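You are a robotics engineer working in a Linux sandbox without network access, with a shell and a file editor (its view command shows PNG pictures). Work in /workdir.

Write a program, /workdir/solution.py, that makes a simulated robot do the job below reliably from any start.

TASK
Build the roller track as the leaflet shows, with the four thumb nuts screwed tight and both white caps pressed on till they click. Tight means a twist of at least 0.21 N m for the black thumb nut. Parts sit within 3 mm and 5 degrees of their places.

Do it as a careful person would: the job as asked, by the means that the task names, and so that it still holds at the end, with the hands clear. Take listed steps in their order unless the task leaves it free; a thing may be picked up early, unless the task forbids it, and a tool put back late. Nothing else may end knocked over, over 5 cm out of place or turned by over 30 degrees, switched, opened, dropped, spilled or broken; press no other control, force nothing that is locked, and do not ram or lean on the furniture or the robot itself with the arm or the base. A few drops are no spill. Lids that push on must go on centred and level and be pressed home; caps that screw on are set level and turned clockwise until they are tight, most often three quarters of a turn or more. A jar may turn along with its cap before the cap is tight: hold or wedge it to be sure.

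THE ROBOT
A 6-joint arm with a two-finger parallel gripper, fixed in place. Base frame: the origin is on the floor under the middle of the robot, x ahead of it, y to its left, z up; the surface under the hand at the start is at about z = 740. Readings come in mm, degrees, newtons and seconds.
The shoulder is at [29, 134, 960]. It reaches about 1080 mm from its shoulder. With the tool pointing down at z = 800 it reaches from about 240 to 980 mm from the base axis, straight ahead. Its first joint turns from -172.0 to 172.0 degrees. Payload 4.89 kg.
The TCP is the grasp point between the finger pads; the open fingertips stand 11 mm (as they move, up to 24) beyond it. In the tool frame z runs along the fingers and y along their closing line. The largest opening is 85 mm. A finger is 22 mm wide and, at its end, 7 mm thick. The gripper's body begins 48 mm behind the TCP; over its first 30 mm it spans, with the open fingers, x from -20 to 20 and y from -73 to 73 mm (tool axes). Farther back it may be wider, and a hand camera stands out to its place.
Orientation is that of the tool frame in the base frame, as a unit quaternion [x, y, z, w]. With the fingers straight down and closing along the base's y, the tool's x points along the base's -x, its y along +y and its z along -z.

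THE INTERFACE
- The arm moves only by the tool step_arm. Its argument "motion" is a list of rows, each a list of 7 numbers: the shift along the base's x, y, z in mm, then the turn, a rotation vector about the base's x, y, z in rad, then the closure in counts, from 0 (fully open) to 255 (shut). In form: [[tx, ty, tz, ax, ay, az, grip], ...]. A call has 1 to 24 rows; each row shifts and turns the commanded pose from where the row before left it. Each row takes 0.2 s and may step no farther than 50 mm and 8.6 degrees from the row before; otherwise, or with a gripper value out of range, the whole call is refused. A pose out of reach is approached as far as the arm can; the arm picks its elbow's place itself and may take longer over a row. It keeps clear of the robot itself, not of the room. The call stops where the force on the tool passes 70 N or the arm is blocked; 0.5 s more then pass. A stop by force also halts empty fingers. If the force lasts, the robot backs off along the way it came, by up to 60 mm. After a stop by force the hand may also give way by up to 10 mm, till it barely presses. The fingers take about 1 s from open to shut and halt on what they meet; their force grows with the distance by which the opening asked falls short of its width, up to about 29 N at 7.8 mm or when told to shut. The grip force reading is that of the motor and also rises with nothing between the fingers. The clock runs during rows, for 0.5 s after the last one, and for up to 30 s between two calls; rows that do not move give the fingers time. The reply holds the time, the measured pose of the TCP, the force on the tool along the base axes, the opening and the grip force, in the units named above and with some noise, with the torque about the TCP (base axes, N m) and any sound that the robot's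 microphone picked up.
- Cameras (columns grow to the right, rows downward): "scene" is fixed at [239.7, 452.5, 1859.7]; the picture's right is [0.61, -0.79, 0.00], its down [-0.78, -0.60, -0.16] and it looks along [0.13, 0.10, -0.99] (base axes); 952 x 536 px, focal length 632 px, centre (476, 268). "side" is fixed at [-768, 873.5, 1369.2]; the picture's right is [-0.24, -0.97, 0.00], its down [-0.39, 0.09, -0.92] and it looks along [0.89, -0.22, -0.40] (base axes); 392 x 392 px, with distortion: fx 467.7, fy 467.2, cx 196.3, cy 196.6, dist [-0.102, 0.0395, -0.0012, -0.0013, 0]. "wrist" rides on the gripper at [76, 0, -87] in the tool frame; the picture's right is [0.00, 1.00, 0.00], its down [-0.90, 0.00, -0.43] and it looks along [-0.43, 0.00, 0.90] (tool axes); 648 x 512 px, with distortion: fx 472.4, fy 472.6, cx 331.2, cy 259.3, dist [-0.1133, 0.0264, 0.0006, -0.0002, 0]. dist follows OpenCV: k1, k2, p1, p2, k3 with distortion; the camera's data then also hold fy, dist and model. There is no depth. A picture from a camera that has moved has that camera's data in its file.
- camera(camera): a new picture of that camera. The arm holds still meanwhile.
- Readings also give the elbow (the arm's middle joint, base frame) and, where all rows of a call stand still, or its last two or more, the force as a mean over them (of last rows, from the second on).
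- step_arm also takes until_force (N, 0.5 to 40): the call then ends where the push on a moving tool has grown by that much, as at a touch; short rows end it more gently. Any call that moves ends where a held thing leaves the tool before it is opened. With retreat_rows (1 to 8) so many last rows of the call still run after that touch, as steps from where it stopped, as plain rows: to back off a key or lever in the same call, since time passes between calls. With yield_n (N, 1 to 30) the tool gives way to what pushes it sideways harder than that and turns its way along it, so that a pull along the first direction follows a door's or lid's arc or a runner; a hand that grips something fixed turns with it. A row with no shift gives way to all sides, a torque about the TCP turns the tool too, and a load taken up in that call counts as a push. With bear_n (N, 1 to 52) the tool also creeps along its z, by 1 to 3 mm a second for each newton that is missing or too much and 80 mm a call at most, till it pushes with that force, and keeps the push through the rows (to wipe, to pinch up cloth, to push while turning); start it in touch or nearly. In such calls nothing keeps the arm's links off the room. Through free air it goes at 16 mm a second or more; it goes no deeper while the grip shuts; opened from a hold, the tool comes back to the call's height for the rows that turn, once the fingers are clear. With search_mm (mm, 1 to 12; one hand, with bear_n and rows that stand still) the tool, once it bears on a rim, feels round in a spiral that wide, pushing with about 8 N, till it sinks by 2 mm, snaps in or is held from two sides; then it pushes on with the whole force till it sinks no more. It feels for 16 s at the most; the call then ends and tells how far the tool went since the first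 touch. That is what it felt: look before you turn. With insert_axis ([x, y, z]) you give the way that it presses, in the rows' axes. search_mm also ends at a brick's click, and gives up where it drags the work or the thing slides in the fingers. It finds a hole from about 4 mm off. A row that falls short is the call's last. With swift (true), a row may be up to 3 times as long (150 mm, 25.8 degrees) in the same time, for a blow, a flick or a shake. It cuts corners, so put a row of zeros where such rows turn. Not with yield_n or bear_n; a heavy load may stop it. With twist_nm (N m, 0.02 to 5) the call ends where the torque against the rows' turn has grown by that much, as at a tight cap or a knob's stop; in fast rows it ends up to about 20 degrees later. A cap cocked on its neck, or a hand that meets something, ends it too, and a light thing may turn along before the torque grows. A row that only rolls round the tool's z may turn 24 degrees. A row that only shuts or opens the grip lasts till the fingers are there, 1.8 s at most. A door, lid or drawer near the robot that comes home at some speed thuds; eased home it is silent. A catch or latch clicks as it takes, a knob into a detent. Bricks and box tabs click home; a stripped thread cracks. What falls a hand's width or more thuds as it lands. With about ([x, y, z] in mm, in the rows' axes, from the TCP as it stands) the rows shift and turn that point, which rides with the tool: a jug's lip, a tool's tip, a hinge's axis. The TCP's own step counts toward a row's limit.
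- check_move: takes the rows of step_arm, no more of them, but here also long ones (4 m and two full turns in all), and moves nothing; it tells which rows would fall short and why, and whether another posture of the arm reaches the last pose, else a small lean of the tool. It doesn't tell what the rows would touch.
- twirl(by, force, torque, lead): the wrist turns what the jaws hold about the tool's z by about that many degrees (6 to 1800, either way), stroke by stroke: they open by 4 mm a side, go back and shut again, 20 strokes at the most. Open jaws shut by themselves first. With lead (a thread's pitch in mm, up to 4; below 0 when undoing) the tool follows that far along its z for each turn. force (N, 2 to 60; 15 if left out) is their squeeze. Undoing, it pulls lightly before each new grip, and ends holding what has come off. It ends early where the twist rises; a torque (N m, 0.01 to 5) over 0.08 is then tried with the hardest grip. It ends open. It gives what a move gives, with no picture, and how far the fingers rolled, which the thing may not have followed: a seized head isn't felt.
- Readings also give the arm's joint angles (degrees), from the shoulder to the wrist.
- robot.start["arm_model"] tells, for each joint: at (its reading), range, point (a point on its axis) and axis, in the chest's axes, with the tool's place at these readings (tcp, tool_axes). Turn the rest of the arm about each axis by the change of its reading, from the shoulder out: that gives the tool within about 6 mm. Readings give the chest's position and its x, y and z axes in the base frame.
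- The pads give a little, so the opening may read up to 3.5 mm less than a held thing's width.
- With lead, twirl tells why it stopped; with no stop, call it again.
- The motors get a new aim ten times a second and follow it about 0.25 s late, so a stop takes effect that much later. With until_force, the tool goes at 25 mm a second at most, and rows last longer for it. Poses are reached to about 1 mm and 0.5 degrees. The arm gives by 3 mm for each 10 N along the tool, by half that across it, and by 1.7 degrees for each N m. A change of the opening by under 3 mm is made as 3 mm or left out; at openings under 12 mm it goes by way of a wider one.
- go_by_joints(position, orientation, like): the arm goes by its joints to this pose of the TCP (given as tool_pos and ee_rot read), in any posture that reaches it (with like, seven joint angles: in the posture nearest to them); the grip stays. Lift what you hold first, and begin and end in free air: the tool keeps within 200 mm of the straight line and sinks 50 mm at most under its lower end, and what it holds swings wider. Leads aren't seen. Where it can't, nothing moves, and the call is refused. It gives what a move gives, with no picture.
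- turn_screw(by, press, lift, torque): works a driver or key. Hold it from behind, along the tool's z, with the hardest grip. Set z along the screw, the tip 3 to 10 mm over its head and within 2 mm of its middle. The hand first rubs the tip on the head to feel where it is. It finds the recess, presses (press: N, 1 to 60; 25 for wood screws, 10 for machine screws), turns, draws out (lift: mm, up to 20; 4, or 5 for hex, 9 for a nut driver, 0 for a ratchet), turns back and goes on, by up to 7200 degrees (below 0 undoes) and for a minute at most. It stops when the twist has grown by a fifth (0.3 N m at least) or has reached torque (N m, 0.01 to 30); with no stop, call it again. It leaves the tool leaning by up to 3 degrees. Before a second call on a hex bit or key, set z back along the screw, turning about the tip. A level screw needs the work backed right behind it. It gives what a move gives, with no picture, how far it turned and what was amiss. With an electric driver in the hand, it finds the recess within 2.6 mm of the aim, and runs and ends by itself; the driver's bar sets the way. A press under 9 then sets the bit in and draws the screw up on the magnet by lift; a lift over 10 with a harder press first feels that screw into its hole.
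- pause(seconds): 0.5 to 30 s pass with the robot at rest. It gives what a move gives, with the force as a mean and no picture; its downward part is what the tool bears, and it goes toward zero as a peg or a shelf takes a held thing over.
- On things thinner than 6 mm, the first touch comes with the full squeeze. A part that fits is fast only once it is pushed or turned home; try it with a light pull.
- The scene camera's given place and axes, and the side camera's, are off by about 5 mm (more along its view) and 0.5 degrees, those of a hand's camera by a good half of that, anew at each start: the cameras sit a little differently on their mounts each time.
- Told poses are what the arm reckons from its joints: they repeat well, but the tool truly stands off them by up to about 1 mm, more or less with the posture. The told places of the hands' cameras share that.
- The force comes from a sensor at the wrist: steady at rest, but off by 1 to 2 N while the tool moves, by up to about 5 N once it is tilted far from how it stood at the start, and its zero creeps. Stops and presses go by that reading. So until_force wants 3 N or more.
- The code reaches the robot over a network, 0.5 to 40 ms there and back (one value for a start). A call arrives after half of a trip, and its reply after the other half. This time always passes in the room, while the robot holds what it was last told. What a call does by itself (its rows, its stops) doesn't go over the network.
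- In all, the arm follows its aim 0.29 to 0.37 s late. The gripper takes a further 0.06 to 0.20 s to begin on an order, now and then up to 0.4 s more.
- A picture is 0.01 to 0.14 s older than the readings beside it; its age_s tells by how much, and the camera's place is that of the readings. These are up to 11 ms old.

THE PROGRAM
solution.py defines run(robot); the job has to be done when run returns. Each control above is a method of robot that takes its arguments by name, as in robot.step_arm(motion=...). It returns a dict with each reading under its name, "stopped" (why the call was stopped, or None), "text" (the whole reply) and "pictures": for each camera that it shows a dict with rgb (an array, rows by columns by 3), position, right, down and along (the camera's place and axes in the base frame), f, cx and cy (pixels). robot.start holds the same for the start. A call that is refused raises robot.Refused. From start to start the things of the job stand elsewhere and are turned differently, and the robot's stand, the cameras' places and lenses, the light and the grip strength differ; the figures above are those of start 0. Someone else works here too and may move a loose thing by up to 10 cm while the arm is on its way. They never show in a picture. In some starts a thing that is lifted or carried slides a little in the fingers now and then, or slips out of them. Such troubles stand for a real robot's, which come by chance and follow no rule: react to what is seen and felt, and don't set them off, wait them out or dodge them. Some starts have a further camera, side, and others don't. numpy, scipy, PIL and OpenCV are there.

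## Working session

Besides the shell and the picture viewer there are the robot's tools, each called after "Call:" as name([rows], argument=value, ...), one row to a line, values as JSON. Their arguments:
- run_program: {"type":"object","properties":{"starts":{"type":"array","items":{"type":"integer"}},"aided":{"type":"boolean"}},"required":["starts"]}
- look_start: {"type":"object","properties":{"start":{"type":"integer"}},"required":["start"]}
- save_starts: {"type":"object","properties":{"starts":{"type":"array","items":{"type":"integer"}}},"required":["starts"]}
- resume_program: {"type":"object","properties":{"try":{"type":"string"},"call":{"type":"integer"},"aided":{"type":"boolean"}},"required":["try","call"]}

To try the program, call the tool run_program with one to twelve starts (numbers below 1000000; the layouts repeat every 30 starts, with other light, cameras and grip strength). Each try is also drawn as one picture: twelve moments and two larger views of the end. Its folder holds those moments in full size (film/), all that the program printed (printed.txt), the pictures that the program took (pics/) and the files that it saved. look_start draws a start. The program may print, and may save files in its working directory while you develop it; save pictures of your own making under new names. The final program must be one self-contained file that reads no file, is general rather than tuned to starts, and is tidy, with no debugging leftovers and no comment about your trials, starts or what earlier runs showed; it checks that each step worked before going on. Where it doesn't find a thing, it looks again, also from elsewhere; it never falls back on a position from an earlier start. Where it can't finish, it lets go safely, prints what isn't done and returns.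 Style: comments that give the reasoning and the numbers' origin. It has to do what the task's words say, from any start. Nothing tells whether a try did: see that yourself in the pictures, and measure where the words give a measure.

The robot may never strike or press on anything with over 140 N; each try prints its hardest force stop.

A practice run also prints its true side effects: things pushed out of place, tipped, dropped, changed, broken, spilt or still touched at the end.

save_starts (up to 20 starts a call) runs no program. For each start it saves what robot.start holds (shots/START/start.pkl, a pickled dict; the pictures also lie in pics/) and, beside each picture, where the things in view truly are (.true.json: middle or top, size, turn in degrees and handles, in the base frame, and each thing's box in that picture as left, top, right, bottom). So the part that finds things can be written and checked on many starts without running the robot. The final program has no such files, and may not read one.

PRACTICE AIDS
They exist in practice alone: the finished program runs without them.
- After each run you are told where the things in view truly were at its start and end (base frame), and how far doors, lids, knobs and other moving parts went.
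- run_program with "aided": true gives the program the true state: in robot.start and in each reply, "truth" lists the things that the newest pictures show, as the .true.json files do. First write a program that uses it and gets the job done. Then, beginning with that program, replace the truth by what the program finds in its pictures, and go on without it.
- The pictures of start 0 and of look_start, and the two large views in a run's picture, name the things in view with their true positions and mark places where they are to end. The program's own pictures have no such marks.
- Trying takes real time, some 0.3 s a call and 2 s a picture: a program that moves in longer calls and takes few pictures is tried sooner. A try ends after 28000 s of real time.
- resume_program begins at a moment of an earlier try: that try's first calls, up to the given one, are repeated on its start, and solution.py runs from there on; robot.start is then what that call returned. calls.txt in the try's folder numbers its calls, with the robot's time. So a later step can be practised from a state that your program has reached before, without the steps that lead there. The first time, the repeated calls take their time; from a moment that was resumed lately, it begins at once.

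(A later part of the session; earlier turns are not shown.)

```bash
cd /workdir && ls && wc -l src/* solution.py && cat build && cat src/p1*.py
```

```text
F
L
__pycache__
build
dev
pics
runs
shots
solution.py
src
start0
   127 src/p1_geometry.py
   148 src/p2_kit.py
   219 src/p3_vision.py
   147 src/p4_arm.py
   373 src/p5_bench.py
   298 src/p6_handling.py
   292 src/p7_job.py
  1604 solution.py
  3208 total
#!/bin/bash
# ./build final|dev : writes solution.py
cd /workdir
if [ "$1" = final ]; then cat src/p*.py > solution.py; else cp dev/driver.py solution.py; fi
python -m py_compile solution.py && awk 'length>120{print FILENAME": "FNR": too long"}' src/p*.py; wc -l solution.py
"""Builds the roller track: rails, rollers, guide bars, thumb nuts, end stop and caps, in the leaflet's order.

The scene camera only shows where the mat lies. All else is measured with the wrist camera, by fitting
the edges of simple models of the parts to pictures from several sides. Parts are set in by feel, and
each step is checked, by sight or by force, before the next. After any trouble the table is looked at
anew and the step is tried again.
"""
import contextlib
import functools
import itertools

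import cv2
import numpy as np
from scipy.spatial.transform import Rotation

# ---------------------------------------------------------------------------------------------
# Geometry (mm and degrees throughout)
# ---------------------------------------------------------------------------------------------

X, Y, Z = np.eye(3)


def unit(v):
    return v / np.maximum(np.linalg.norm(v, axis=-1, keepdims=True), 1e-12)


def cross(a, b):
    """As np.cross for two vectors, but many times faster."""
    return np.array([a[1] * b[2] - a[2] * b[1], a[2] * b[0] - a[0] * b[2], a[0] * b[1] - a[1] * b[0]])


def rotation(vector):
    """The matrix of a rotation vector in degrees."""
    return cv2.Rodrigues(np.radians(np.asarray(vector, float)))[0]


def rotation_vector(R):
    return np.degrees(Rotation.from_matrix(R).as_rotvec())


def level(v):
    """The level direction of a vector."""
    return unit(v * [1, 1, 0])


def angle(a, b):
    return np.degrees(np.arctan2(np.linalg.norm(cross(a, b)), a @ b))


def bearing(a, b):
    """The turn about the vertical that leads from direction a to direction b."""
    return np.degrees(np.arctan2(cross(a, b)[2], a[:2] @ b[:2]))


def swing(a, b):
    """The least rotation that takes direction a to direction b."""
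    axis = cross(a, b)
    if np.linalg.norm(axis) < 1e-9:
        axis = cross(a, X if abs(a[0]) < 0.9 else Y)
    return rotation(unit(axis) * angle(a, b))


def axes(x, z):
    """The frame with this z, and its x as near to the given x as can be."""
    y = unit(cross(z, x))
    return np.column_stack([cross(y, z), y, z])


def ramp(value, low, high):
    return np.clip((value - low) / (high - low), 0, 1)


class Pose:
    """A place p and axes R. Calling it takes points from its own frame to the outer one."""

    def __init__(self, p=(0, 0, 0), R=np.eye(3)):
        self.p, self.R = np.array(p, float), np.array(R, float)

    def __call__(self, points):
        return np.asarray(points, float) @ self.R.T + self.p

    def __matmul__(self, other):
        return Pose(self(other.p), self.R @ other.R)

    def inv(self):
        return Pose(-self.R.T @ self.p, self.R.T)

    def shifted(self, by):
        return Pose(self.p + by, self.R)

    def turned(self, R, about):
        return Pose(about + R @ (self.p - about), R @ self.R)

    def nudged(self, x):
        """Moved along (x[:3]) and turned about (x[3:]) its own axes."""
        return self @ Pose(x[:3], rotation(x[3:]))


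def box(xs, ys, zs):
    return np.array(list(itertools.product(xs, ys, zs)), float)


def ring(radius, z, x=0, y=0):
    a = np.linspace(0, 2 * np.pi, 32, endpoint=False)
    return np.column_stack([x + radius * np.cos(a), y + radius * np.sin(a), np.full(32, z)])


def rectangle(xs, ys, z):
    return box(xs, ys, [z])[[0, 1, 3, 2]]


def lathe(*profile):
    """The corners of a round body about z, from (radius, z) pairs."""
    return np.vstack([ring(radius, z) for radius, z in profile])


def box_distance(points, pose, half):
    outside = np.abs((points - pose.p) @ pose.R) - half
    return np.linalg.norm(np.maximum(outside, 0), axis=-1) + np.minimum(outside.max(-1), 0)


def within(points, xs, ys):
    return (xs[0] < points[..., 0]) & (points[..., 0] < xs[1]) & (ys[0] < points[..., 1]) & (points[..., 1] < ys[1])


def tilt(pose, up=Z):
    return angle(pose.R[:, 2], up)
```

```bash
cd /workdir && cat src/p2*.py src/p3*.py
```

```text
# ---------------------------------------------------------------------------------------------
# The kit and the hand, as measured in close pictures
# ---------------------------------------------------------------------------------------------

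# The plate's frame: origin in the middle of its top, x towards the two pins, y towards the leaflet.
PLATE = (155.5, 97.5)
MAT_X, MAT_Y = (-430, 430), (-225, 115)
TABLE_X, TABLE_Y = (-600, 600), (-260, 600)
MAT_Z, TABLE_Z = -14, -26
PLATE_OVER_FLOOR = 766                  # the table's 740 and the 26 above
STUD_X, STUD_Y, STUD_TOP = 140, 85, 49
PIN_Y, PIN_TOP = 28, 55
NOTCHES = (-112.5, -67.5, -22.5, 22.5, 67.5, 112.5)


def turns(axis, *degrees):
    return [rotation(axis * d) for d in degrees]


def both(first, then):
    return [b @ a for a in first for b in then]


class Kind:
    """One sort of part. Its frame is at its middle, with z up as it is mounted and x lengthwise.

    band     the range of z in which the pads are to hold it; they always close along its y
    holds    the places along it at which it may be held, towards the camera's side of the hand
    lies     the rotations in which it may be found lying
    alike    the rotations that leave it the same
    axis     the axis that it is round about, if any
    hulls    the convex pieces that make its outline
    creases  closed lines on its faces, each with the face's normal; holes the same for dark patches
    """

    def __init__(self, name, colour, count, size, band, lies, alike, holds=(0,), axis=None,
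                 hulls=None, creases=(), holes=()):
        self.name, self.colour, self.count, self.half = name, colour, count, np.array(size) / 2
        self.band, self.holds, self.lies, self.alike, self.axis = band, holds, lies, alike, axis
        self.corners = box(*zip(-self.half, self.half))
        self.hulls, self.creases, self.holes = hulls or [self.corners], creases, holes
        self.points = np.vstack(self.hulls)
        self.width = size[1]


def block(name, colour, count, size, hole_x, notches=(), **more):
    x, y, z = np.array(size) / 2
    holes = [(ring(4.7, side * z, end * hole_x), side * Z) for side in (1, -1) for end in (1, -1)]
    creases = [(rectangle((-x, x), (-y, y), side * z), side * Z) for side in (1, -1)]
    creases += [(rectangle((-x, x), (-z, z), side * y)[:, [0, 2, 1]], side * Y) for side in (1, -1)]
    # A notch runs in by 11 from the rail's +y side. It is 12 wide at the top and 8.6 below, and 12 deep.
    for at, side in itertools.product(notches, (1, -1)):
        creases += [(box([at + 6 * side], (y - 10, y - 3), [z]), Z), (box([at + 4.3 * side], [y], (z - 3, z - 10)), Y)]
    return Kind(name, colour, count, size, creases=creases, holes=holes, **more)


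def end_ring(end):
    """The upper side of the black ring, 3 wide, at one end of a roller's tube."""
    arc = ring(12.5, 71 * end)[np.arange(-5, 6), ::-1]
    return np.vstack([arc, arc[::-1] + 3 * end * X]), Z


END_FOR_END = turns(Z, 0, 180)
ANY_SPIN = turns(Z, *range(0, 360, 15))
ANY_WAY_UP = turns(X, 0, 180) + both(turns(X, 45, 90), ANY_SPIN[::3])
RAIL = block("rail", "blue", 2, (304, 18, 24), STUD_X, NOTCHES, band=(-6, 12), holds=(0, 45, -45),
             lies=both(turns(X, 0, 90, -90, 180), END_FOR_END), alike=turns(Z, 0))
BAR = block("guide bar", "yellow", 2, (304, 18, 16), STUD_X, band=(0, 8), holds=(0, 45, -45),
            lies=turns(X, 0, 90), alike=END_FOR_END)
STOP = block("end stop", "red", 1, (90, 16, 46), PIN_Y, band=(10, 23), lies=turns(X, 0, 90), alike=END_FOR_END)
NUT = Kind("thumb nut", "black", 4, (29.5, 29.5, 16), band=(-3, 8), lies=ANY_WAY_UP, alike=ANY_SPIN, axis=Z,
           hulls=[lathe((14.75, -3), (14.75, 8)), lathe((8, -8), (8, -3))],
           holes=[(ring(4.25, 8), Z), (ring(4.25, -8), -Z)])
CAP = Kind("cap", "white", 2, (16, 16, 17), band=(-8.5, 5.5), holds=(0, 5), lies=ANY_WAY_UP, alike=ANY_SPIN, axis=Z,
           hulls=[lathe((8, -8.5), (8, 5.5), (5, 8.5))], holes=[(ring(4.2, -8.5), -Z)])
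ROLLER = Kind("roller", "steel", 6, (172, 25, 25), band=(-7, 7), lies=turns(X, 0), axis=X,
              alike=both(END_FOR_END, turns(X, 0, *range(-30, 31, 4))), holes=[end_ring(1), end_ring(-1)],
              hulls=[lathe((12.5, -71), (12.5, 71))[:, ::-1], lathe((4, -86), (4, 86))[:, ::-1]])
KINDS = (RAIL, BAR, STOP, ROLLER, NUT, CAP)
BASE = Kind("base plate", "grey", 1, (2 * PLATE[0], 2 * PLATE[1], -MAT_Z), band=None, lies=None, alike=None,
            hulls=[rectangle((-PLATE[0], PLATE[0]), (-PLATE[1], PLATE[1]), 0)])       # its top, whose edges are sharp


def solids(*spans):
    """(middle, half sizes) of boxes that are given by their ranges in x, y and z."""
    return [(Pose(np.mean(span, 1)), np.ptp(span, axis=1) / 2) for span in spans]


# The table, the mat and the cradle's two wooden sides stay put; the plate, with its posts, can slide.
FURNITURE = solids((TABLE_X, TABLE_Y, (TABLE_Z - 80, TABLE_Z)), (MAT_X, MAT_Y, (-60, MAT_Z)),
                   *[((x - 4, x + 4), (-210, 100), (MAT_Z, 5)) for x in (225, 385)])
POSTS = [(x * STUD_X, y * STUD_Y, STUD_TOP) for x in (1, -1) for y in (1, -1)]
POSTS += [(STUD_X, y * PIN_Y, PIN_TOP) for y in (1, -1)]
# All that the finished track can hide of the plate's edges: rails with bars, nuts, and the end stop.
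TRACK = [box((-152, 152), (y - 9, y + 9), (0, 40)) for y in (STUD_Y, -STUD_Y)]
TRACK += [box((x - 15, x + 15), (y - 15, y + 15), (45, 56)) for x, y, _ in POSTS[:4]]
TRACK += [box((STUD_X - 8, STUD_X + 8), (-45, 45), (0, 63))]
FITTINGS = solids(((-PLATE[0], PLATE[0]), (-PLATE[1], PLATE[1]), (-60, 0)),
                  *[((x - 4, x + 4), (y - 4, y + 4), (0, top)) for x, y, top in POSTS])

STEEPEST = 67                           # leaning farther, the gripper's body meets the table

# The wrist camera in the tool's frame, as the robot tells it.
CAMERA = Pose((76.4, 0.05, -86.7), [[0, -0.90266, -0.43036], [1, 0, 0], [0, -0.43036, 0.90266]])


def tip_length(opening):
    """How far the fingertips stand beyond the TCP: they swing on links 57 mm long."""
    return 24.5 - 57.15 + np.sqrt(57.15 ** 2 - (opening / 2 - 6.1) ** 2)


def finger_hulls(opening):
    """Pad, back, knuckle and links of both fingers, each as the corners of a sheared box."""
    h, t = opening / 2, tip_length(opening)

    def piece(width, z0, ys0, z1, ys1):
        return np.vstack([box((-width, width), ys0, [z0]), box((-width, width), ys1, [z1])])

    pieces = [piece(11, t, (h, h + 7), t - 38, (h, h + 7)),
              piece(8, t - 5, (h + 7, h + 12), t - 38, (h + 7, h + 16)),
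              piece(20, t - 36, (h + 1, h + 19), t - 52, (h + 1, h + 19)),
              piece(20, t - 46, (h + 3, h + 33), -85, (8, 52 + h / 2))]
    return [corners * [1, side, 1] for side in (1, -1) for corners in pieces]


def fill(corners, spacing):
    """Points on the skin of a sheared box, at most `spacing` apart."""
    grid = corners.reshape(2, 2, 2, 3)
    for axis in range(3):
        first, last = np.split(grid, 2, axis)
        n = int(np.linalg.norm(last - first, axis=-1).max() / spacing) + 2
        grid = np.concatenate([first + t * (last - first) for t in np.linspace(0, 1, n)], axis)
    skin = np.ones(grid.shape[:3], bool)
    skin[1:-1, 1:-1, 1:-1] = False
    return grid[skin]


@functools.lru_cache(None)
def finger_points(opening):
    # Pads and backs come near the studs, 8 thick, so their points lie closer than that.
    return np.vstack([fill(hull, 6 if i % 4 < 2 else 14) for i, hull in enumerate(finger_hulls(opening))])


# Balls (x, y, z, radius) round the gripper's body, the camera and the wrist, in the tool's frame.
HAND_BALLS = np.array([[0, 0, -115, 42], [0, 0, -150, 42], [0, 0, -190, 48], [0, 0, -242, 62],
                       [85, 0, -105, 32], [50, 0, -130, 25]], float)


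# ---------------------------------------------------------------------------------------------
# Pictures
# ---------------------------------------------------------------------------------------------

class View:
    """A picture with its camera. For the wrist camera, opening tells what the fingers hide and
    mount how the camera really sits against its told place."""

    def __init__(self, picture, opening=None, mount=Pose()):
        self.rgb = picture["rgb"].astype(np.float32)
        u, _, vt = np.linalg.svd(np.column_stack([picture[k] for k in ("right", "down", "along")]))
        self.told = Pose(picture["position"], u @ vt)
        self.tool = self.told @ CAMERA.inv()
        self.f = np.array([picture["f"], picture.get("fy", picture["f"])])
        self.c = np.array([picture["cx"], picture["cy"]])
        self.dist = np.array(picture.get("dist", np.zeros(5)), float)
        self.opening = opening
        self.maps = {}
        self.set_mount(mount)

    def set_mount(self, mount, margin=4):
        self.pose = self.told @ mount
        self.free = np.zeros(self.rgb.shape[:2], np.uint8)
        self.free[3:-3, 3:-3] = 1
        if self.opening is not None:
            self.hide([self.tool(hull) for hull in finger_hulls(self.opening)], margin)

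    def hide(self, hulls, margin):
        for hull in hulls:
            outline = cv2.convexHull(self.project(hull).astype(np.int32))
            cv2.fillConvexPoly(self.free, outline, 0)
            cv2.polylines(self.free, [outline], True, 0, 2 * margin)

    def flat(self, points, pose=None):
        pose = pose or self.pose
        d = (points - pose.p) @ pose.R
        return d[..., :2] / np.maximum(d[..., 2:], 1.0)

    def project(self, points, pose=None):
        flat = self.flat(points, pose)
        x, y = flat[..., 0], flat[..., 1]
        k1, k2, p1, p2, k3 = self.dist
        r2 = np.minimum(x * x + y * y, 1.2)     # beyond the corners the lens model folds back
        g = 1 + r2 * (k1 + r2 * (k2 + r2 * k3))
        bent = [x * g + p2 * r2 + 2 * x * (p1 * y + p2 * x), y * g + p1 * r2 + 2 * y * (p1 * y + p2 * x)]
        return np.clip(np.stack(bent, -1) * self.f + self.c, -2e4, 2e4)

    def likeness(self, colour):
        """0 to 1 for each pixel. Ratios of the channels don't mind shadows; the mat, whose green
        is known, takes out the camera's cast and exposure."""
        if colour not in self.maps:
            log = np.log(cv2.GaussianBlur(self.rgb, (0, 0), 1.0) + 4)
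            light = log[..., 1]
            a, b = light - log[..., 0], log[..., 2] - light
            mat = (a > 0.3) & (b < 0) & (b > -0.45)
            if mat.mean() > 0.02:
                a, b = a - np.median(a[mat]) + 0.55, b - np.median(b[mat]) - 0.15
            light = light - (np.median(light[mat]) if mat.mean() > 0.02 else np.log(75))
            grey = ramp(np.hypot(a - 0.09, b - 0.07), 0.32, 0.18)
            self.maps = {"green": ramp(a - b, 0.3, 0.6) * ramp(a, 0.1, 0.3), "blue": ramp(b, 0.3, 0.55),
                         "yellow": ramp(-b, 0.55, 0.95), "red": ramp(-a, 0.35, 0.85),
                         "black": grey * ramp(light, 0.3, 0), "white": grey * ramp(light, -0.1, 0.35),
                         "steel": grey * ramp(light, -0.5, -0.1), "grey": grey, "dark": -light}
            self.maps = {name: image.astype(np.float32) for name, image in self.maps.items()}
        return self.maps[colour]


def sample(image, pixels):
    pixels = pixels.astype(np.float32)
    return cv2.remap(image, pixels[..., 0], pixels[..., 1], cv2.INTER_LINEAR)


def along_line(view, pose, corners, spacing=3):
    """Points about every `spacing` px round a closed line, with their pixels and outward normals."""
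    ahead = np.roll(corners, -1, 0) - corners
    px = view.project(pose(corners))
    ends = np.concatenate([[0], np.cumsum(np.linalg.norm(np.roll(px, -1, 0) - px, axis=1) + 1e-9)])
    n = int(np.clip(ends[-1] / spacing, 12, 500))
    s = (np.arange(n) + 0.5) * ends[-1] / n
    i = np.searchsorted(ends, s) - 1
    points = corners[i] + ahead[i] * ((s - ends[i]) / (ends[i + 1] - ends[i]))[:, None]
    pixels = view.project(pose(points))
    tangents = unit(view.project(pose(points + 0.1 * unit(ahead[i]))) - pixels)
    sense = 1 if cv2.contourArea(view.flat(pose(corners)).astype(np.float32), oriented=True) > 0 else -1
    return points, pixels, tangents[:, ::-1] * [sense, -sense]


def find_edges(view, image, pixels, normals, reach, least):
    """The strongest step within reach across each normal, to a fraction of a pixel. In a colour
    picture any step counts, in a likeness only a fall. Also tells which points could be seen and
    which had a step of at least `least`."""
    steps = np.arange(-reach - 1.5, reach + 1.6, 0.5)
    lines = pixels[:, None] + steps[None, :, None] * normals[:, None]
    sideways = (normals[:, ::-1] * [1, -1])[:, None]
    profile = sum(sample(image, lines + k * sideways) for k in (-1.2, 0, 1.2)) / 3
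    slope = profile[:, :-4] - profile[:, 4:]
    slope = np.linalg.norm(slope, axis=-1) if slope.ndim == 3 else slope
    at = steps[2:-2]
    k = np.argmax(slope[:, 1:-1] * (1 - 0.3 * (at[1:-1] / reach) ** 2), 1) + 1
    a, b, c = (slope[np.arange(len(k)), k + d] for d in (-1, 0, 1))
    offset = at[k] + 0.5 * np.clip(0.5 * (c - a) / np.maximum(2 * b - a - c, 1e-6), -1, 1)
    found = pixels + offset[:, None] * normals
    seen = (sample(view.free, np.stack([pixels, found], 1)) > 0).all(1)
    return found, seen, seen & (b > least) & (b >= 0.97 * np.maximum(a, c))


def solve(residuals, spread, scale, so_far=0):
    """The step that best clears the residuals, with Cauchy weights against false edges. spread is
    how far each unknown is expected to go in all, so_far how far it has gone."""
    n = len(spread)
    hold = np.diag(1 / np.asarray(spread, float) ** 2)
    x = np.zeros(n)
    r = residuals(x)
    J = np.column_stack([(residuals(1e-3 * e) - r) / 1e-3 for e in np.eye(n)])
    for _ in range(6):
        e = r + J @ x
        w = 1 / (1 + (e / scale) ** 2)
        x = x - np.linalg.solve(J.T @ (J * w[:, None]) + hold, J.T @ (w * e) + hold @ (x + so_far))
    return x


def visible_lines(view, kind, pose):
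    """(sort, points, pixels, normals) for each line of a part that this view should show."""
    outlines = [hull[cv2.convexHull(view.flat(pose(hull)).astype(np.float32), returnPoints=False)[:, 0]]
                for hull in kind.hulls]
    for corners in outlines:
        points, pixels, normals = along_line(view, pose, corners)
        outer = np.ones(len(points), bool)
        for other in outlines:
            if other is not corners:
                shape = view.project(pose(other)).astype(np.float32)
                outer &= [cv2.pointPolygonTest(shape, tuple(p), False) < 0 for p in pixels]
        if outer.any():
            yield "outline", points[outer], pixels[outer], normals[outer]
    eye = pose.inv()(view.pose.p)
    for sort, lines in (("crease", kind.creases), ("hole", kind.holes)):
        for corners, normal in lines:
            if unit(eye - corners.mean(0)) @ normal > 0.3:
                yield sort, *along_line(view, pose, corners, 1.5 if sort == "hole" else 3)


def match_lines(view, kind, pose, reach):
    """Where the part's lines really are. From afar only the part's colour and the dark of its
    holes tell its edges from others; close up the plain picture is sharper."""
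    for sort, points, pixels, normals in visible_lines(view, kind, pose):
        if sort == "hole":
            edges = find_edges(view, view.likeness("dark"), pixels, normals, min(reach, 6), 0.08)
        elif reach <= 3:
            edges = find_edges(view, view.rgb, pixels, normals, reach, 7)
        elif sort == "outline":
            edges = find_edges(view, view.likeness(kind.colour), pixels, normals, reach, 0.12)
        else:
            continue
        yield sort, points, pixels, normals, *edges


FREE, FLAT = (20, 20, 20, 30, 30, 30), (20, 20, 0.01, 0.01, 0.01, 5)
WIDE, NARROW = (24, 12, 6, 4, 3, 2, 2), (5, 3, 3, 2, 2)


def fit(kind, pose, views, spread=FREE, reaches=WIDE):
    """Draws a part's pose onto its edges in the views, looking for them within so many px each time.
    spread: see solve; along and about the part's axes."""
    if kind.axis is not None:           # a spin about its own axis doesn't show
        spread = np.where(np.r_[0, 0, 0, kind.axis], 0.01, spread)
    moved = np.zeros(6)
    for reach in reaches:
        matches = []
        for view in views:
            lines = [(points[good], found[good], normals[good])
                     for _, points, _, normals, found, _, good in match_lines(view, kind, pose, reach)]
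            if lines:
                matches.append((view, *map(np.vstack, zip(*lines))))
        if not matches:
            break

        def residuals(x):
            there = pose.nudged(x)
            return np.concatenate([((view.project(there(points)) - found) * normals).sum(1)
                                   for view, points, found, normals in matches])

        step = solve(residuals, spread, max(0.5, reach / 4), moved)
        pose, moved = pose.nudged(step), moved + step
    return pose


def judge(kind, pose, views):
    """How well the views bear a pose out, as (evidence, agreement). The evidence ranks poses: each
    point of a line adds to it if an edge is there and takes from it if not, so a pose gains nothing
    by hiding holes and notches. The agreement, from 0 to 1, tells a part from a look-alike."""
    hits = {"colour": [], "outline": [], "crease": [], "hole": []}
    for view in views:
        for sort, points, pixels, normals, found, seen, good in match_lines(view, kind, pose, 3):
            hits[sort].extend((good * np.exp(-((found - pixels) ** 2).sum(1) / 3))[seen])
            if sort == "outline":
                # A roller's flanks mirror what is round it, so its colour is taken nearer to its middle.
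                inside = view.project(pose(points * (0.9, 0.3, 0.3))) if kind is ROLLER else pixels - 3 * normals
                hits["colour"].extend(sample(view.likeness(kind.colour), inside[None])[0][seen])
    if len(hits["outline"]) < 20:
        return -np.inf, 0.0
    evidence = sum(np.sum(hits[sort]) - 0.4 * len(hits[sort]) for sort in ("outline", "crease", "hole"))
    return evidence, np.sqrt(np.mean(hits["colour"]) * np.mean(hits["outline"] + hits["hole"]))


def likeliest(kind, poses, views):
    """The agreement and the pose of the one with the most evidence."""
    (_, agreement), pose = max(((judge(kind, pose, views), pose) for pose in poses), key=lambda result: result[0])
    return agreement, pose


def measure(kind, guesses, views):
    """The best fit from any of the guesses, with its agreement. Shaded sides can draw a free fit
    askew, so each guess is also fitted without letting it tip at first."""
    poses = [fit(kind, guess, views) for guess in guesses]
    for guess in guesses:
        untipped = fit(kind, guess, views, np.r_[FREE[:3], np.where(np.abs(guess.R[2]) > 0.9, 30, 0.01)])
        poses.append(fit(kind, untipped, views, FREE, NARROW))
    return likeliest(kind, poses, views)
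```

```bash
cd /workdir && cat src/p4*.py src/p5*.py
```

```text
# ---------------------------------------------------------------------------------------------
# The arm
# ---------------------------------------------------------------------------------------------

class Trouble(Exception):
    """A step did not go as it should."""


TROUBLES = (Trouble, ValueError, cv2.error)     # a fit to a picture that shows nothing can fail in the numbers


class Arm:
    """Moves, and what the arm can reach.

    The arm misses its commanded pose by up to 2 mm: steadily within one place, but with 0.3 mm of
    scatter from move to move. So `aim`, the pose that the commands lead to, is carried along from
    row to row, and mended by the mean of the misses since the last long move."""

    # From arm_model: the wrist's middle lies 242 behind the TCP and 134 beside the plane of the
    # arm, a link of 100 joins it to the forearm, and upper arm and forearm span 817 when straight.
    HAND, SIDE, LINK = 242, 134, 100
    STRETCH = (185, 810)
    ROLL = 160                          # the last joint turns 175 either way

    def __init__(self, robot):
        self.robot = robot
        self.hub = np.add(robot.start["chest position"], robot.start["arm_model"]["point"][0])
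        self.closure, self.sounds = 0, []
        self.read(robot.start)
        self.aim, self.readings = self.at, 1

    def read(self, reply):
        self.at = Pose(reply["tool_pos"], Rotation.from_quat(reply["ee_rot"]).as_matrix())
        self.opening = reply["opening"]
        self.force, self.torque = np.array(reply["ft_force"]), np.array(reply["ft_torque"])
        self.stopped, self.short = reply["stopped"], "out of reach" in reply["text"]
        if reply.get("heard"):
            self.sounds.append(reply["heard"])

    def wrist(self, p, z):
        """The wrist link's direction, the forearm's end and the arm's stretch for a TCP at p along z."""
        w = p - self.HAND * z - self.hub
        heading = np.arctan2(w[1], w[0]) - np.arcsin(min(1, self.SIDE / np.hypot(w[0], w[1])))
        side = np.array([-np.sin(heading), np.cos(heading), 0])
        link = unit(cross(side, z))
        end = w + self.LINK * link - self.SIDE * side
        return link, self.hub + end, np.linalg.norm(end)

    def roll(self, pose):
        link = self.wrist(pose.p, pose.R[:, 2])[0]
        return np.degrees(np.arctan2(-link @ pose.R[:, 1], link @ pose.R[:, 0]))

    def with_roll(self, p, z, roll):
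        return Pose(p, rotation(z * roll) @ axes(self.wrist(p, z)[0], z))

    def reaches(self, pose, slack=0):
        """slack: so many mm and degrees of the reserve in the limits may be used up."""
        _, end, stretch = self.wrist(pose.p, pose.R[:, 2])
        on_stand = end[2] < self.hub[2] - 95 and np.linalg.norm((end - self.hub)[:2]) < 195 - slack    # by check_move
        return (self.STRETCH[0] - slack < stretch < self.STRETCH[1] + slack
                and abs(self.roll(pose)) < self.ROLL + slack and not on_stand)

    def balls(self, pose, opening):
        """Middles and radii of points and balls that cover the hand and the wrist's joints."""
        link, end, _ = self.wrist(pose.p, pose.R[:, 2])
        fingers = finger_points(round(opening))
        joint = pose.p - self.HAND * pose.R[:, 2] + self.LINK * link
        return (np.vstack([pose(fingers), pose(HAND_BALLS[:, :3]), joint, end]),
                np.concatenate([np.zeros(len(fingers)), HAND_BALLS[:, 3], [62, 62]]))

    def send(self, rows, **options):
        """Runs rows, 24 to a call, till they end or the arm stops."""
        for i in range(0, len(rows), 24):
            motion = [[*map(float, row), self.closure] for row in rows[i:i + 24]]
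            try:
                self.read(self.robot.step_arm(motion=motion, **options))
            except self.robot.Refused as refusal:
                raise Trouble(f"a move was refused: {refusal}") from None
            if self.stopped or self.short:
                self.aim = self.at
                if "left the tool" in (self.stopped or ""):
                    raise Trouble("the part has slipped out of the fingers")
                return
            for row in rows[i:i + 24]:
                self.aim = Pose(self.aim.p + row[:3], rotation(np.degrees(row[3:])) @ self.aim.R)

    def rows(self, poses, step, turn=8.5):
        rows, last = [], self.aim
        for pose in poses:
            shift, twist = pose.p - last.p, rotation_vector(pose.R @ last.R.T)
            n = int(max(np.linalg.norm(shift) / step, np.linalg.norm(twist) / turn)) + 1
            rows += [np.concatenate([shift, np.radians(twist)]) / n] * n
            last = pose
        return rows

    def mend(self):
        self.readings += 1
        self.aim = self.aim.shifted((self.at.p - self.aim.p) / self.readings)

    def move(self, *poses, step=45):
        """Through free air. The last row stands still, as the arm follows its aim 0.35 s late."""
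        rows = self.rows(poses, step)
        self.send(rows + [np.zeros(6)])
        if np.linalg.norm(self.at.p - poses[-1].p) > 8:
            self.aim = self.at
            raise Trouble(f"the arm fell short: {self.stopped or 'out of reach'}")
        if np.linalg.norm(np.abs(rows).sum(0) * [1, 1, 1, 600, 600, 600]) > 70:
            self.aim, self.readings = self.at, 0
        self.mend()

    def feel(self, pose, force, step=3):
        """Straight towards a pose till the push has grown by `force`. Tells whether it has."""
        start = self.aim
        self.send(self.rows([pose], step), until_force=force)
        if self.stopped:                # the commanded pose stays on the line, as far along as the tool got
            way = unit(pose.p - start.p)
            self.aim = pose.shifted(way * (way @ (self.at.p - pose.p)))
        else:
            self.mend()
        return bool(self.stopped)

    def bear(self, force, search=None):
        """Presses straight down, feeling round in a spiral of that width if it is given. That can
        leave the commanded pose some mm off the tool, which only the next move shows."""
        options = {"search_mm": search} if search else {}
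        self.send([np.zeros(6)] * 3, bear_n=force, insert_axis=[0, 0, -1], **options)
        self.aim, self.readings = self.at, 0

    def rest(self):
        """Stands still, which gives the force as a mean."""
        self.send([np.zeros(6)] * 2)

    def grip(self, opening):
        """The opening falls evenly from 85 at count 0; asking for 0 gives the firmest hold."""
        closure = int(round(255 * (1 - opening / 85)))
        if closure != self.closure:
            self.closure = closure
            self.rest()

    def picture(self, mount):
        reply = self.robot.camera(camera="wrist")
        view = View(reply["pictures"]["wrist"], self.opening, mount)
        self.at = view.tool             # the picture's axes have one more digit than ee_rot
        self.aim = Pose(self.aim.p, self.at.R)
        return view


# ---------------------------------------------------------------------------------------------
# The bench: where things are, and the ways between them
# ---------------------------------------------------------------------------------------------

def find_mat(view):
    """The plate's rough pose from a scene picture: the green mat, with the plate as a gap in it,
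    is sought as a pattern on the level of the table."""
    step, span = 5, np.arange(-1300, 1300, 5.0)
    grid = np.dstack([*np.meshgrid(span, span), np.full((len(span),) * 2, PLATE_OVER_FLOOR + MAT_Z)])
    green = sample(view.likeness("green"), view.project(grid))
    around = np.dstack(np.meshgrid(*[np.arange(-520, 521, step)] * 2))

    def match(yaw):
        x, y = np.moveaxis(around @ rotation(Z * yaw)[:2, :2], -1, 0)
        outside = np.maximum(np.abs(x) - MAT_X[1], np.abs(y - np.mean(MAT_Y)) - np.ptp(MAT_Y) / 2)
        pattern = np.select([(np.abs(x) < PLATE[0]) & (np.abs(y) < PLATE[1]), outside < 0, outside < 30], [-1, 1, -1])
        _, best, _, at = cv2.minMaxLoc(cv2.matchTemplate(green, pattern.astype(np.float32), cv2.TM_CCORR))
        return best / (pattern > 0).sum(), yaw, span[at[0]] + 520, span[at[1]] + 520

    rough = max(map(match, range(0, 360, 6)))[1]
    _, yaw, x, y = max(map(match, range(rough - 4, rough + 5)))
    return Pose((x, y, PLATE_OVER_FLOOR), rotation(Z * yaw))


def calibrate(plate, views, z_spread):
    """Fits the plate's pose and the wrist camera's mount together to the edges of plate and mat.
    Views with different turns of the hand tell the two apart. Also gives the median miss in px."""
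    outlines = ((rectangle((-PLATE[0], PLATE[0]), (-PLATE[1], PLATE[1]), 0), -1),
                (rectangle(MAT_X, MAT_Y, MAT_Z), 1))
    mount, moved = Pose(), np.zeros(10)
    for reach in (35, 20, 10, 5, 3, 2, 2):
        matches = []
        for view in views:
            view.set_mount(mount, 15 if reach > 5 else 5)
            for corners, green_inside in outlines:
                points, pixels, normals = along_line(view, plate, corners, 5)
                if reach > 3:
                    image, least = green_inside * view.likeness("green"), 0.12
                else:
                    image, least = view.rgb, 6
                found, _, good = find_edges(view, image, pixels, normals, reach, least)
                if green_inside < 0:    # where the plate's side shows, its top edge is not the outline
                    outward = np.where(np.abs(points[:, :1]) > PLATE[0] - 0.01, X, Y) * np.sign(points)
                    good &= ((plate.inv()(view.pose.p) - points) * outward).sum(1) < -5
                matches.append((view, points[good], found[good], normals[good]))

        def changed(x):
            return plate.nudged(np.r_[x[:3], 0, 0, x[3]]), mount.nudged(x[4:])

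        def residuals(x):
            there, camera = changed(x)
            return np.concatenate([((view.project(there(points), view.told @ camera) - found) * normals).sum(1)
                                   for view, points, found, normals in matches])

        # The mount is off by about 3 mm and 0.3 degrees; the table is level.
        step = solve(residuals, [50, 50, z_spread, 5, 3, 3, 3, 0.3, 0.3, 0.3], max(0.4, reach / 5), moved)
        misses = np.abs(residuals(step))
        (plate, mount), moved = changed(step), moved + step
    for view in views:
        view.set_mount(mount)
    return plate, mount, np.median(misses) if len(misses) > 500 else np.inf


def squared(kind, pose):
    """The same pose with the part's y level if it is round, and its z not downward if it may be either.
    A nut or cap that seems to lean by less than 8 degrees stands flat: the pictures are no better."""
    x, _, z = pose.R.T
    if kind.axis is X:
        return Pose(pose.p, axes(x, unit(Z - x * x[2])))
    if kind.axis is Z:
        return Pose(pose.p, axes(Z, z) if abs(z[2]) < 0.99 else axes(x, Z * np.sign(z[2])))
    if kind in (BAR, STOP) and z[2] < -0.7:
        return pose.nudged(np.r_[0, 0, 0, 180 * X])
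    return pose


class Part:
    def __init__(self, kind, pose):
        self.kind, self.pose, self.mounted = kind, pose, False
        self.turned = 0                 # degrees that a nut has been screwed on

    def is_same(self, other):
        return self.kind is other.kind and np.linalg.norm(self.pose.p - other.pose.p) < 12


class Bench:
    """What is known of the table, and the arm's ways and looks over it."""

    SAFE = 72                           # over the plate: 8 above the highest thing, a cap on its pin
    LEAFLET = unit(np.array([0, 1, -0.5]))      # it leans back by about 30 degrees, from y = 130 on

    def __init__(self, robot):
        self.robot, self.arm = robot, Arm(robot)
        self.table, self.plate = None, None     # the plate's frame as it lay at first, and as it lies now
        self.mount, self.bias = Pose(), Pose()  # the errors of the camera's told place and of a glance
        self.parts, self.doubtful, self.stale = [], [], False
        self.held, self.grasp = None, None      # the part in the hand and its pose in the tool's frame
        self.lost = None                        # a part that fell, with the place under the hand at the time

    # Ways

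    def obstacles(self, *without):
        """(pose, half sizes) of boxes round all that is known, the table and the mat first."""
        return ([(self.table @ pose, half) for pose, half in FURNITURE]
                + [(self.plate @ pose, half) for pose, half in FITTINGS]
                + [(part.pose, part.kind.half) for part in self.parts if part not in (*without, self.held)])

    def leaflet_gap(self, points, radii):
        local = self.table.inv()(points)
        gap = ([0, 130, TABLE_Z] - local) @ self.LEAFLET
        return (np.maximum(gap, np.abs(local[:, 0]) - 320) - radii).min()

    def clearance(self, pose, opening, without=None):
        """The least distance from the hand to anything known."""
        points, radii = self.arm.balls(pose, opening)
        near = [solid for solid in self.obstacles(without) if box_distance(pose.p, *solid) < 330]
        return min([self.leaflet_gap(points, radii)] + [(box_distance(points, *b) - radii).min() for b in near])

    def aloft(self, pose):
        """The nearest pose, turned alike, that is above everything, off the leaflet and in reach."""
        for _ in range(40):
            points, radii = self.arm.balls(pose, self.arm.opening)
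            if self.held:
                points = np.vstack([points, (pose @ self.grasp)(self.held.kind.corners)])
                radii = np.append(radii, np.zeros(8))
            over_table = self.table.inv()(points)[:, 1] + radii > TABLE_Y[0] - 25
            low = self.table.p[2] + self.SAFE - (points[:, 2] - radii)[over_table].min(initial=np.inf)
            near = 10 - self.leaflet_gap(points, radii)
            far = self.arm.wrist(pose.p, pose.R[:, 2])[2] - self.arm.STRETCH[1]
            if max(low, near, far) < 0.5:
                break
            pose = pose.shifted(max(low, 0) * Z - max(near, 0) * self.table.R[:, 1]
                                + max(far, 0) * level(self.arm.hub - pose.p))
        return pose

    def travel(self, goal):
        """Up, across and down. The last joint's angle changes evenly, so it never winds up."""
        arm = self.arm
        ends = [(pose.p, pose.R[:, 2], arm.roll(pose)) for pose in (arm.aim, goal)]
        (p0, z0, roll0), (p1, z1, roll1) = ends
        n = int(max(np.linalg.norm(p1 - p0) / 38, np.hypot(roll1 - roll0, angle(z0, z1)) / 7)) + 1
        way = [self.aloft(arm.with_roll(p0 + t * (p1 - p0), unit(z0 + t * (z1 - z0)), roll0 + t * (roll1 - roll0)))
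               for t in np.linspace(0, 1, n + 1)]
        arm.move(*way, goal, step=49)

    def fingertip(self, point):
        """The pose of the shut hand, upright if reach allows, whose tips are at a point."""
        out = level(point - self.arm.hub)
        for lean in range(0, 45, 2):
            R = rotation(cross(out, Z) * lean) @ axes(-out, -Z)
            pose = Pose(point - tip_length(0) * R[:, 2], R)
            if self.arm.reaches(pose.shifted(50 * Z)):
                break
        return pose

    # Looks

    def look(self, target, distance, heading=0, slant=25):
        """A wrist picture of a point. heading is the way the camera faces, from straight out; slant
        its angle from the vertical (25 with the tool upright). Where reach falls short, the hand
        leans out; for a steep view it may rather turn round the line of sight, which keeps the view."""
        out = level(target - self.arm.hub)
        facing = rotation(Z * heading) @ out
        upright = rotation(cross(facing, Z) * (slant - 25)) @ axes(-facing, -Z)
        sight = CAMERA(unit(np.array([0, 0.08, 1])) * distance)     # a little off centre, away from the fingers
        options = itertools.product(range(0, 61, 4), (0, 180, 160, -160) if slant < 10 else (0,))
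        for lean, spin in sorted(options, key=lambda option: option[0] + 20 * bool(option[1])):
            R = rotation(cross(out, Z) * lean) @ upright @ rotation(CAMERA.R[:, 2] * spin)
            pose = Pose(target - R @ sight, R)
            if self.arm.reaches(pose):
                break
        if self.arm.closure:            # the jaws open wide only where there is room
            self.arm.move(self.aloft(self.arm.aim))
            self.arm.grip(85)
        self.travel(self.aloft(pose))
        return self.arm.picture(self.mount)

    def overview(self, heading=0):
        """Pictures that cover the mat and the table round it, each spot at least twice."""
        xs = (-480, -330, -170, 0, 170, 330)
        if self.table.inv()(self.arm.at.p)[0] > 0:
            xs = xs[::-1]
        return [self.look(self.table([x, -85, MAT_Z]), 430, heading, 15) for x in xs]

    def close_views(self, kind, pose):
        """Views from several sides. A long part is seen across, so that both its ends are in the
        picture, and a rail also from behind, as its notches may face either way."""
        if kind.half[0] < 50:
            return [self.look(pose.p, 215, heading) for heading in (-45, 0, 45)]
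        along = level(pose.R[:, 0])
        across = bearing(pose.p - self.arm.hub, along) % 180 - 90
        looks = [(-0.35, across, 28), (0.35, across, 5)]
        if kind is RAIL:
            looks.append((0, across - np.copysign(150, across), 35))
        return [self.look(pose.p + shift * kind.half[0] * along, 120 + kind.half[0], heading, slant)
                for shift, heading, slant in looks]

    # The plate

    def find_plate(self):
        """Finds the plate and learns how the camera sits. Gives the pictures that were taken for it."""
        scene = self.robot.start["pictures"]["scene"]
        for _ in range(3):
            self.table = self.plate = find_mat(View(scene))
            views = self.overview()
            for x, y, heading, slant in ((90, -10, -80, 20), (60, 20, -30, 35), (0, -30, 0, 10),
                                         (-60, 20, 30, 35), (-90, -10, 80, 20)):
                views.append(self.look(self.table([x, y, 0]), 260, heading, slant))
            plate, self.mount, miss = calibrate(self.table, views, 5)
            if miss < 0.6:
                break
            scene = self.robot.camera(camera="scene")["pictures"]["scene"]      # the arm is elsewhere now
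        else:
            raise Trouble("the base plate was not found")
        # Pictures mix up the plate's height with the camera's; a light touch on it settles that.
        touch = self.fingertip(plate([0, -50, 0]))
        self.arm.grip(0)
        self.travel(touch.shifted(25 * Z))
        if not self.arm.feel(touch.shifted(-8 * Z), 4):
            raise Trouble("the base plate is not where it was seen")
        self.arm.rest()
        self.table, self.mount, _ = calibrate(plate.shifted((self.arm.at.p - touch.p)[2] * Z), views, 0.01)
        self.plate = self.table
        self.bias = self.glance()[1].inv() @ self.plate
        return views

    def glance(self):
        """(agreement, pose) of the plate in one picture. It is always the same view of edges that no
        mounted part can hide, so its error of about 1 mm stays the same too, and is taken out."""
        view = self.look(self.plate.p, 330, bearing(self.plate.p - self.arm.hub, self.plate.R[:, 1]), 30)
        view.hide([self.plate(hull) for hull in TRACK], 3)
        view.hide([part.pose(part.kind.points) for part in self.parts if not part.mounted], 3)
        agreement, pose = likeliest(BASE, [fit(BASE, self.plate, [view], FLAT, r) for r in (NARROW, WIDE)], [view])
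        return agreement, pose @ self.bias

    def follow_plate(self):
        """The plate lies loose on the mat, so it is looked at again after every step and every mishap.
        Glances differ by up to 0.7 mm; only a greater change is taken over, and then checked by another."""
        was, headings = self.plate, [0, 25]
        for _ in range(6):
            agreement, seen = self.glance()
            if agreement > 0.65:
                if np.linalg.norm(seen(BASE.points) - self.plate(BASE.points), axis=1).max() < 1:
                    break
                self.plate = seen
            elif headings:
                views = self.overview(headings.pop(0))[1:5]
                guesses = [was @ Pose(shift) for shift in box(range(-100, 101, 25), range(-100, 101, 25), [0])]
                self.plate = likeliest(BASE, [fit(BASE, guess, views, FLAT) for guess in guesses], views)[1]
        else:
            self.plate = was
            raise Trouble("the base plate is not to be seen")
        for part in self.parts:
            if part.mounted:
                part.pose = self.plate @ was.inv() @ part.pose

    # Loose parts

    def ground(self, points):
        """The points moved up or down on to the table, the mat, the plate or the track."""
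        local = self.plate.inv()(points)
        local[..., 2] = np.select([(np.abs(local[..., :2]) < PLATE).all(-1),
                                   within(self.table.inv()(points), MAT_X, MAT_Y)], [0, MAT_Z], TABLE_Z)
        for part in self.parts:
            if part.mounted and part.kind in (RAIL, ROLLER):        # 10 wider, which bridges the gaps between them
                over = (np.abs(part.pose.inv()(points)[..., :2]) < part.kind.half[:2] + 10).all(-1)
                top = part.pose.p[2] + part.kind.half[2] - self.plate.p[2]
                local[..., 2] = np.where(over, np.maximum(local[..., 2], top), local[..., 2])
        return self.plate(local)

    def colour_map(self, kind, views, grid):
        """How much of a kind's colour the views show at each point of a grid, and where none sees it."""
        known = [part.pose(part.kind.points) for part in self.parts if part.mounted and part.kind is kind]
        if kind in (CAP, NUT):          # a roller's gleam is as white as a cap, its ends are as black as a nut
            known += [part.pose(ROLLER.points) for part in self.parts if part.kind is ROLLER]
        if kind is NUT:                 # and so is the plate
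            known.append(self.plate(np.vstack([BASE.points, BASE.points + MAT_Z * Z])))
        liked, seen = np.zeros((2, *grid.shape[:2]), np.float32)
        for view in views:
            likeness = view.likeness(kind.colour) * view.free
            for points in known:
                cv2.fillConvexPoly(likeness, cv2.convexHull(view.project(points).astype(np.int32)), 0)
            pixels = view.project(grid)
            liked += sample(likeness, pixels)
            seen += sample(view.free, pixels)
        local = self.table.inv()(grid)  # the floor and the leaflet show all colours
        liked *= within(local, TABLE_X, TABLE_Y) & ~within(local, (-320, 320), (125, np.inf))
        return liked / np.maximum(seen, 1), seen == 0

    def sightings(self, kind, views, near=None):
        """(score, rough pose), best first, where the views show a kind's colour within its footprint
        and not round it. The search covers the table, or 250 mm round the point `near`."""
        step = 2
        low, high = np.array([-640, -420]), np.array([640, 380])
        if near is not None:
            low, high = (self.table.inv()(near)[:2] + side * 250 for side in (-1, 1))
        x, y = np.meshgrid(*(np.arange(a, b, step) for a, b in zip(low, high)))
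        middle = self.ground(self.table(np.dstack([x, y, 0 * x]))) + kind.half[2] * Z
        # Of a roller it is the upper side that looks like steel.
        liked, unseen = self.colour_map(kind, views, middle + 9 * Z * (kind is ROLLER))
        length, width = (71, 11) if kind is ROLLER else kind.half[:2]
        span = np.arange(-int(length / step) - 6, int(length / step) + 7) * step
        around = np.dstack(np.meshgrid(span, span))
        scores, yaws = np.zeros((2, *x.shape))
        for yaw in [0] if kind.axis is Z else range(0, 180, 2 if length > 100 else 4):
            local = np.abs(around @ rotation(Z * yaw)[:2, :2])
            outside = np.linalg.norm(local, axis=-1) - width if kind.axis is Z else (local - [length, width]).max(-1)
            inner, rim = outside < 0, (outside > 5) & (outside < 10)
            score = (cv2.filter2D(liked, -1, inner / inner.sum())
                     - cv2.filter2D(liked + unseen, -1, rim / rim.sum()))
            yaws[score > scores] = yaw
            scores = np.maximum(scores, score)
        found = []
        while len(found) < kind.count + 4 and scores.max() > (0.3 if kind.axis is Z else 0.4):
            at = np.unravel_index(scores.argmax(), scores.shape)
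            pose = Pose(middle[at], self.table.R @ rotation(Z * yaws[at]))
            found.append((scores[at], pose))
            scores[box_distance(middle, pose, kind.half + 60 * Z) < 7] = 0
        return found

    def missing(self, kind):
        return kind.count - sum(part.kind is kind and part.mounted for part in self.parts)

    def survey(self, views):
        """Finds the loose parts anew. Weak sightings are kept apart, to be looked at if need be."""
        self.parts, self.doubtful, self.stale = [part for part in self.parts if part.mounted], [], False
        for kind in filter(self.missing, KINDS):
            for rank, (score, pose) in enumerate(self.sightings(kind, views)):
                part = Part(kind, fit(kind, pose, views, (8, 8, 3, 3, 3, 3)))
                (self.parts if rank < self.missing(kind) and score > 0.55 else self.doubtful).append(part)

    def inspect(self, part):
        """Measures a part from close by. Tells whether one was found about where it was thought to be."""
        kind = part.kind
        for _ in range(2):
            views = self.close_views(kind, part.pose)
            found = [pose for _, pose in self.sightings(kind, views, part.pose.p)]
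            if not found:
                return False
            rough = min(found, key=lambda pose: np.linalg.norm(pose.p - part.pose.p))
            centred = np.linalg.norm((rough.p - part.pose.p)[:2]) < 25
            part.pose = rough
            if centred:
                break
        agreement, pose = measure(kind, [rough @ Pose(R=lie) for lie in kind.lies], views)
        if kind is RAIL:                # four ways round share one outline, and only the notches tell them apart
            pose = likeliest(kind, [pose @ Pose(R=flip) for flip in both(turns(X, 0, 180), END_FOR_END)], views)[1]
        part.pose = squared(kind, pose)
        # Print on the mat and gleams on the track may fit too, but only as a part that is sunk into them.
        fixed = self.obstacles(*[other for other in self.parts if not other.mounted])
        return agreement > 0.55 and min(box_distance(pose.p, *solid) for solid in fixed) > kind.half.min() - 4

    def on_plate(self, part):
        return (np.abs(self.plate.inv()(part.pose.p)[:2]) < PLATE).all()

    def loose(self, kind):
        """Yields the loose parts of a kind, each freshly measured: first what has fallen or lies in
        the way on the plate, then the nearer ones, which makes room for a hand that leans."""
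        if self.stale:
            self.survey(self.overview())
        sure = sorted((part for part in self.parts if not part.mounted),
                      key=lambda part: (not self.on_plate(part), np.linalg.norm(part.pose.p - self.arm.hub)))
        candidates, found, self.lost = [self.lost] * bool(self.lost) + sure + self.doubtful, [], None
        for part in candidates:
            if part.kind is kind and len(found) < self.missing(kind) and not any(map(part.is_same, found)):
                self.parts = [other for other in self.parts if other is not part]
                self.doubtful = [other for other in self.doubtful if other is not part]
                if self.inspect(part) and not any(map(part.is_same, found)):
                    self.parts = [other for other in self.parts if other.mounted or not part.is_same(other)] + [part]
                    found.append(part)
                    yield part
```

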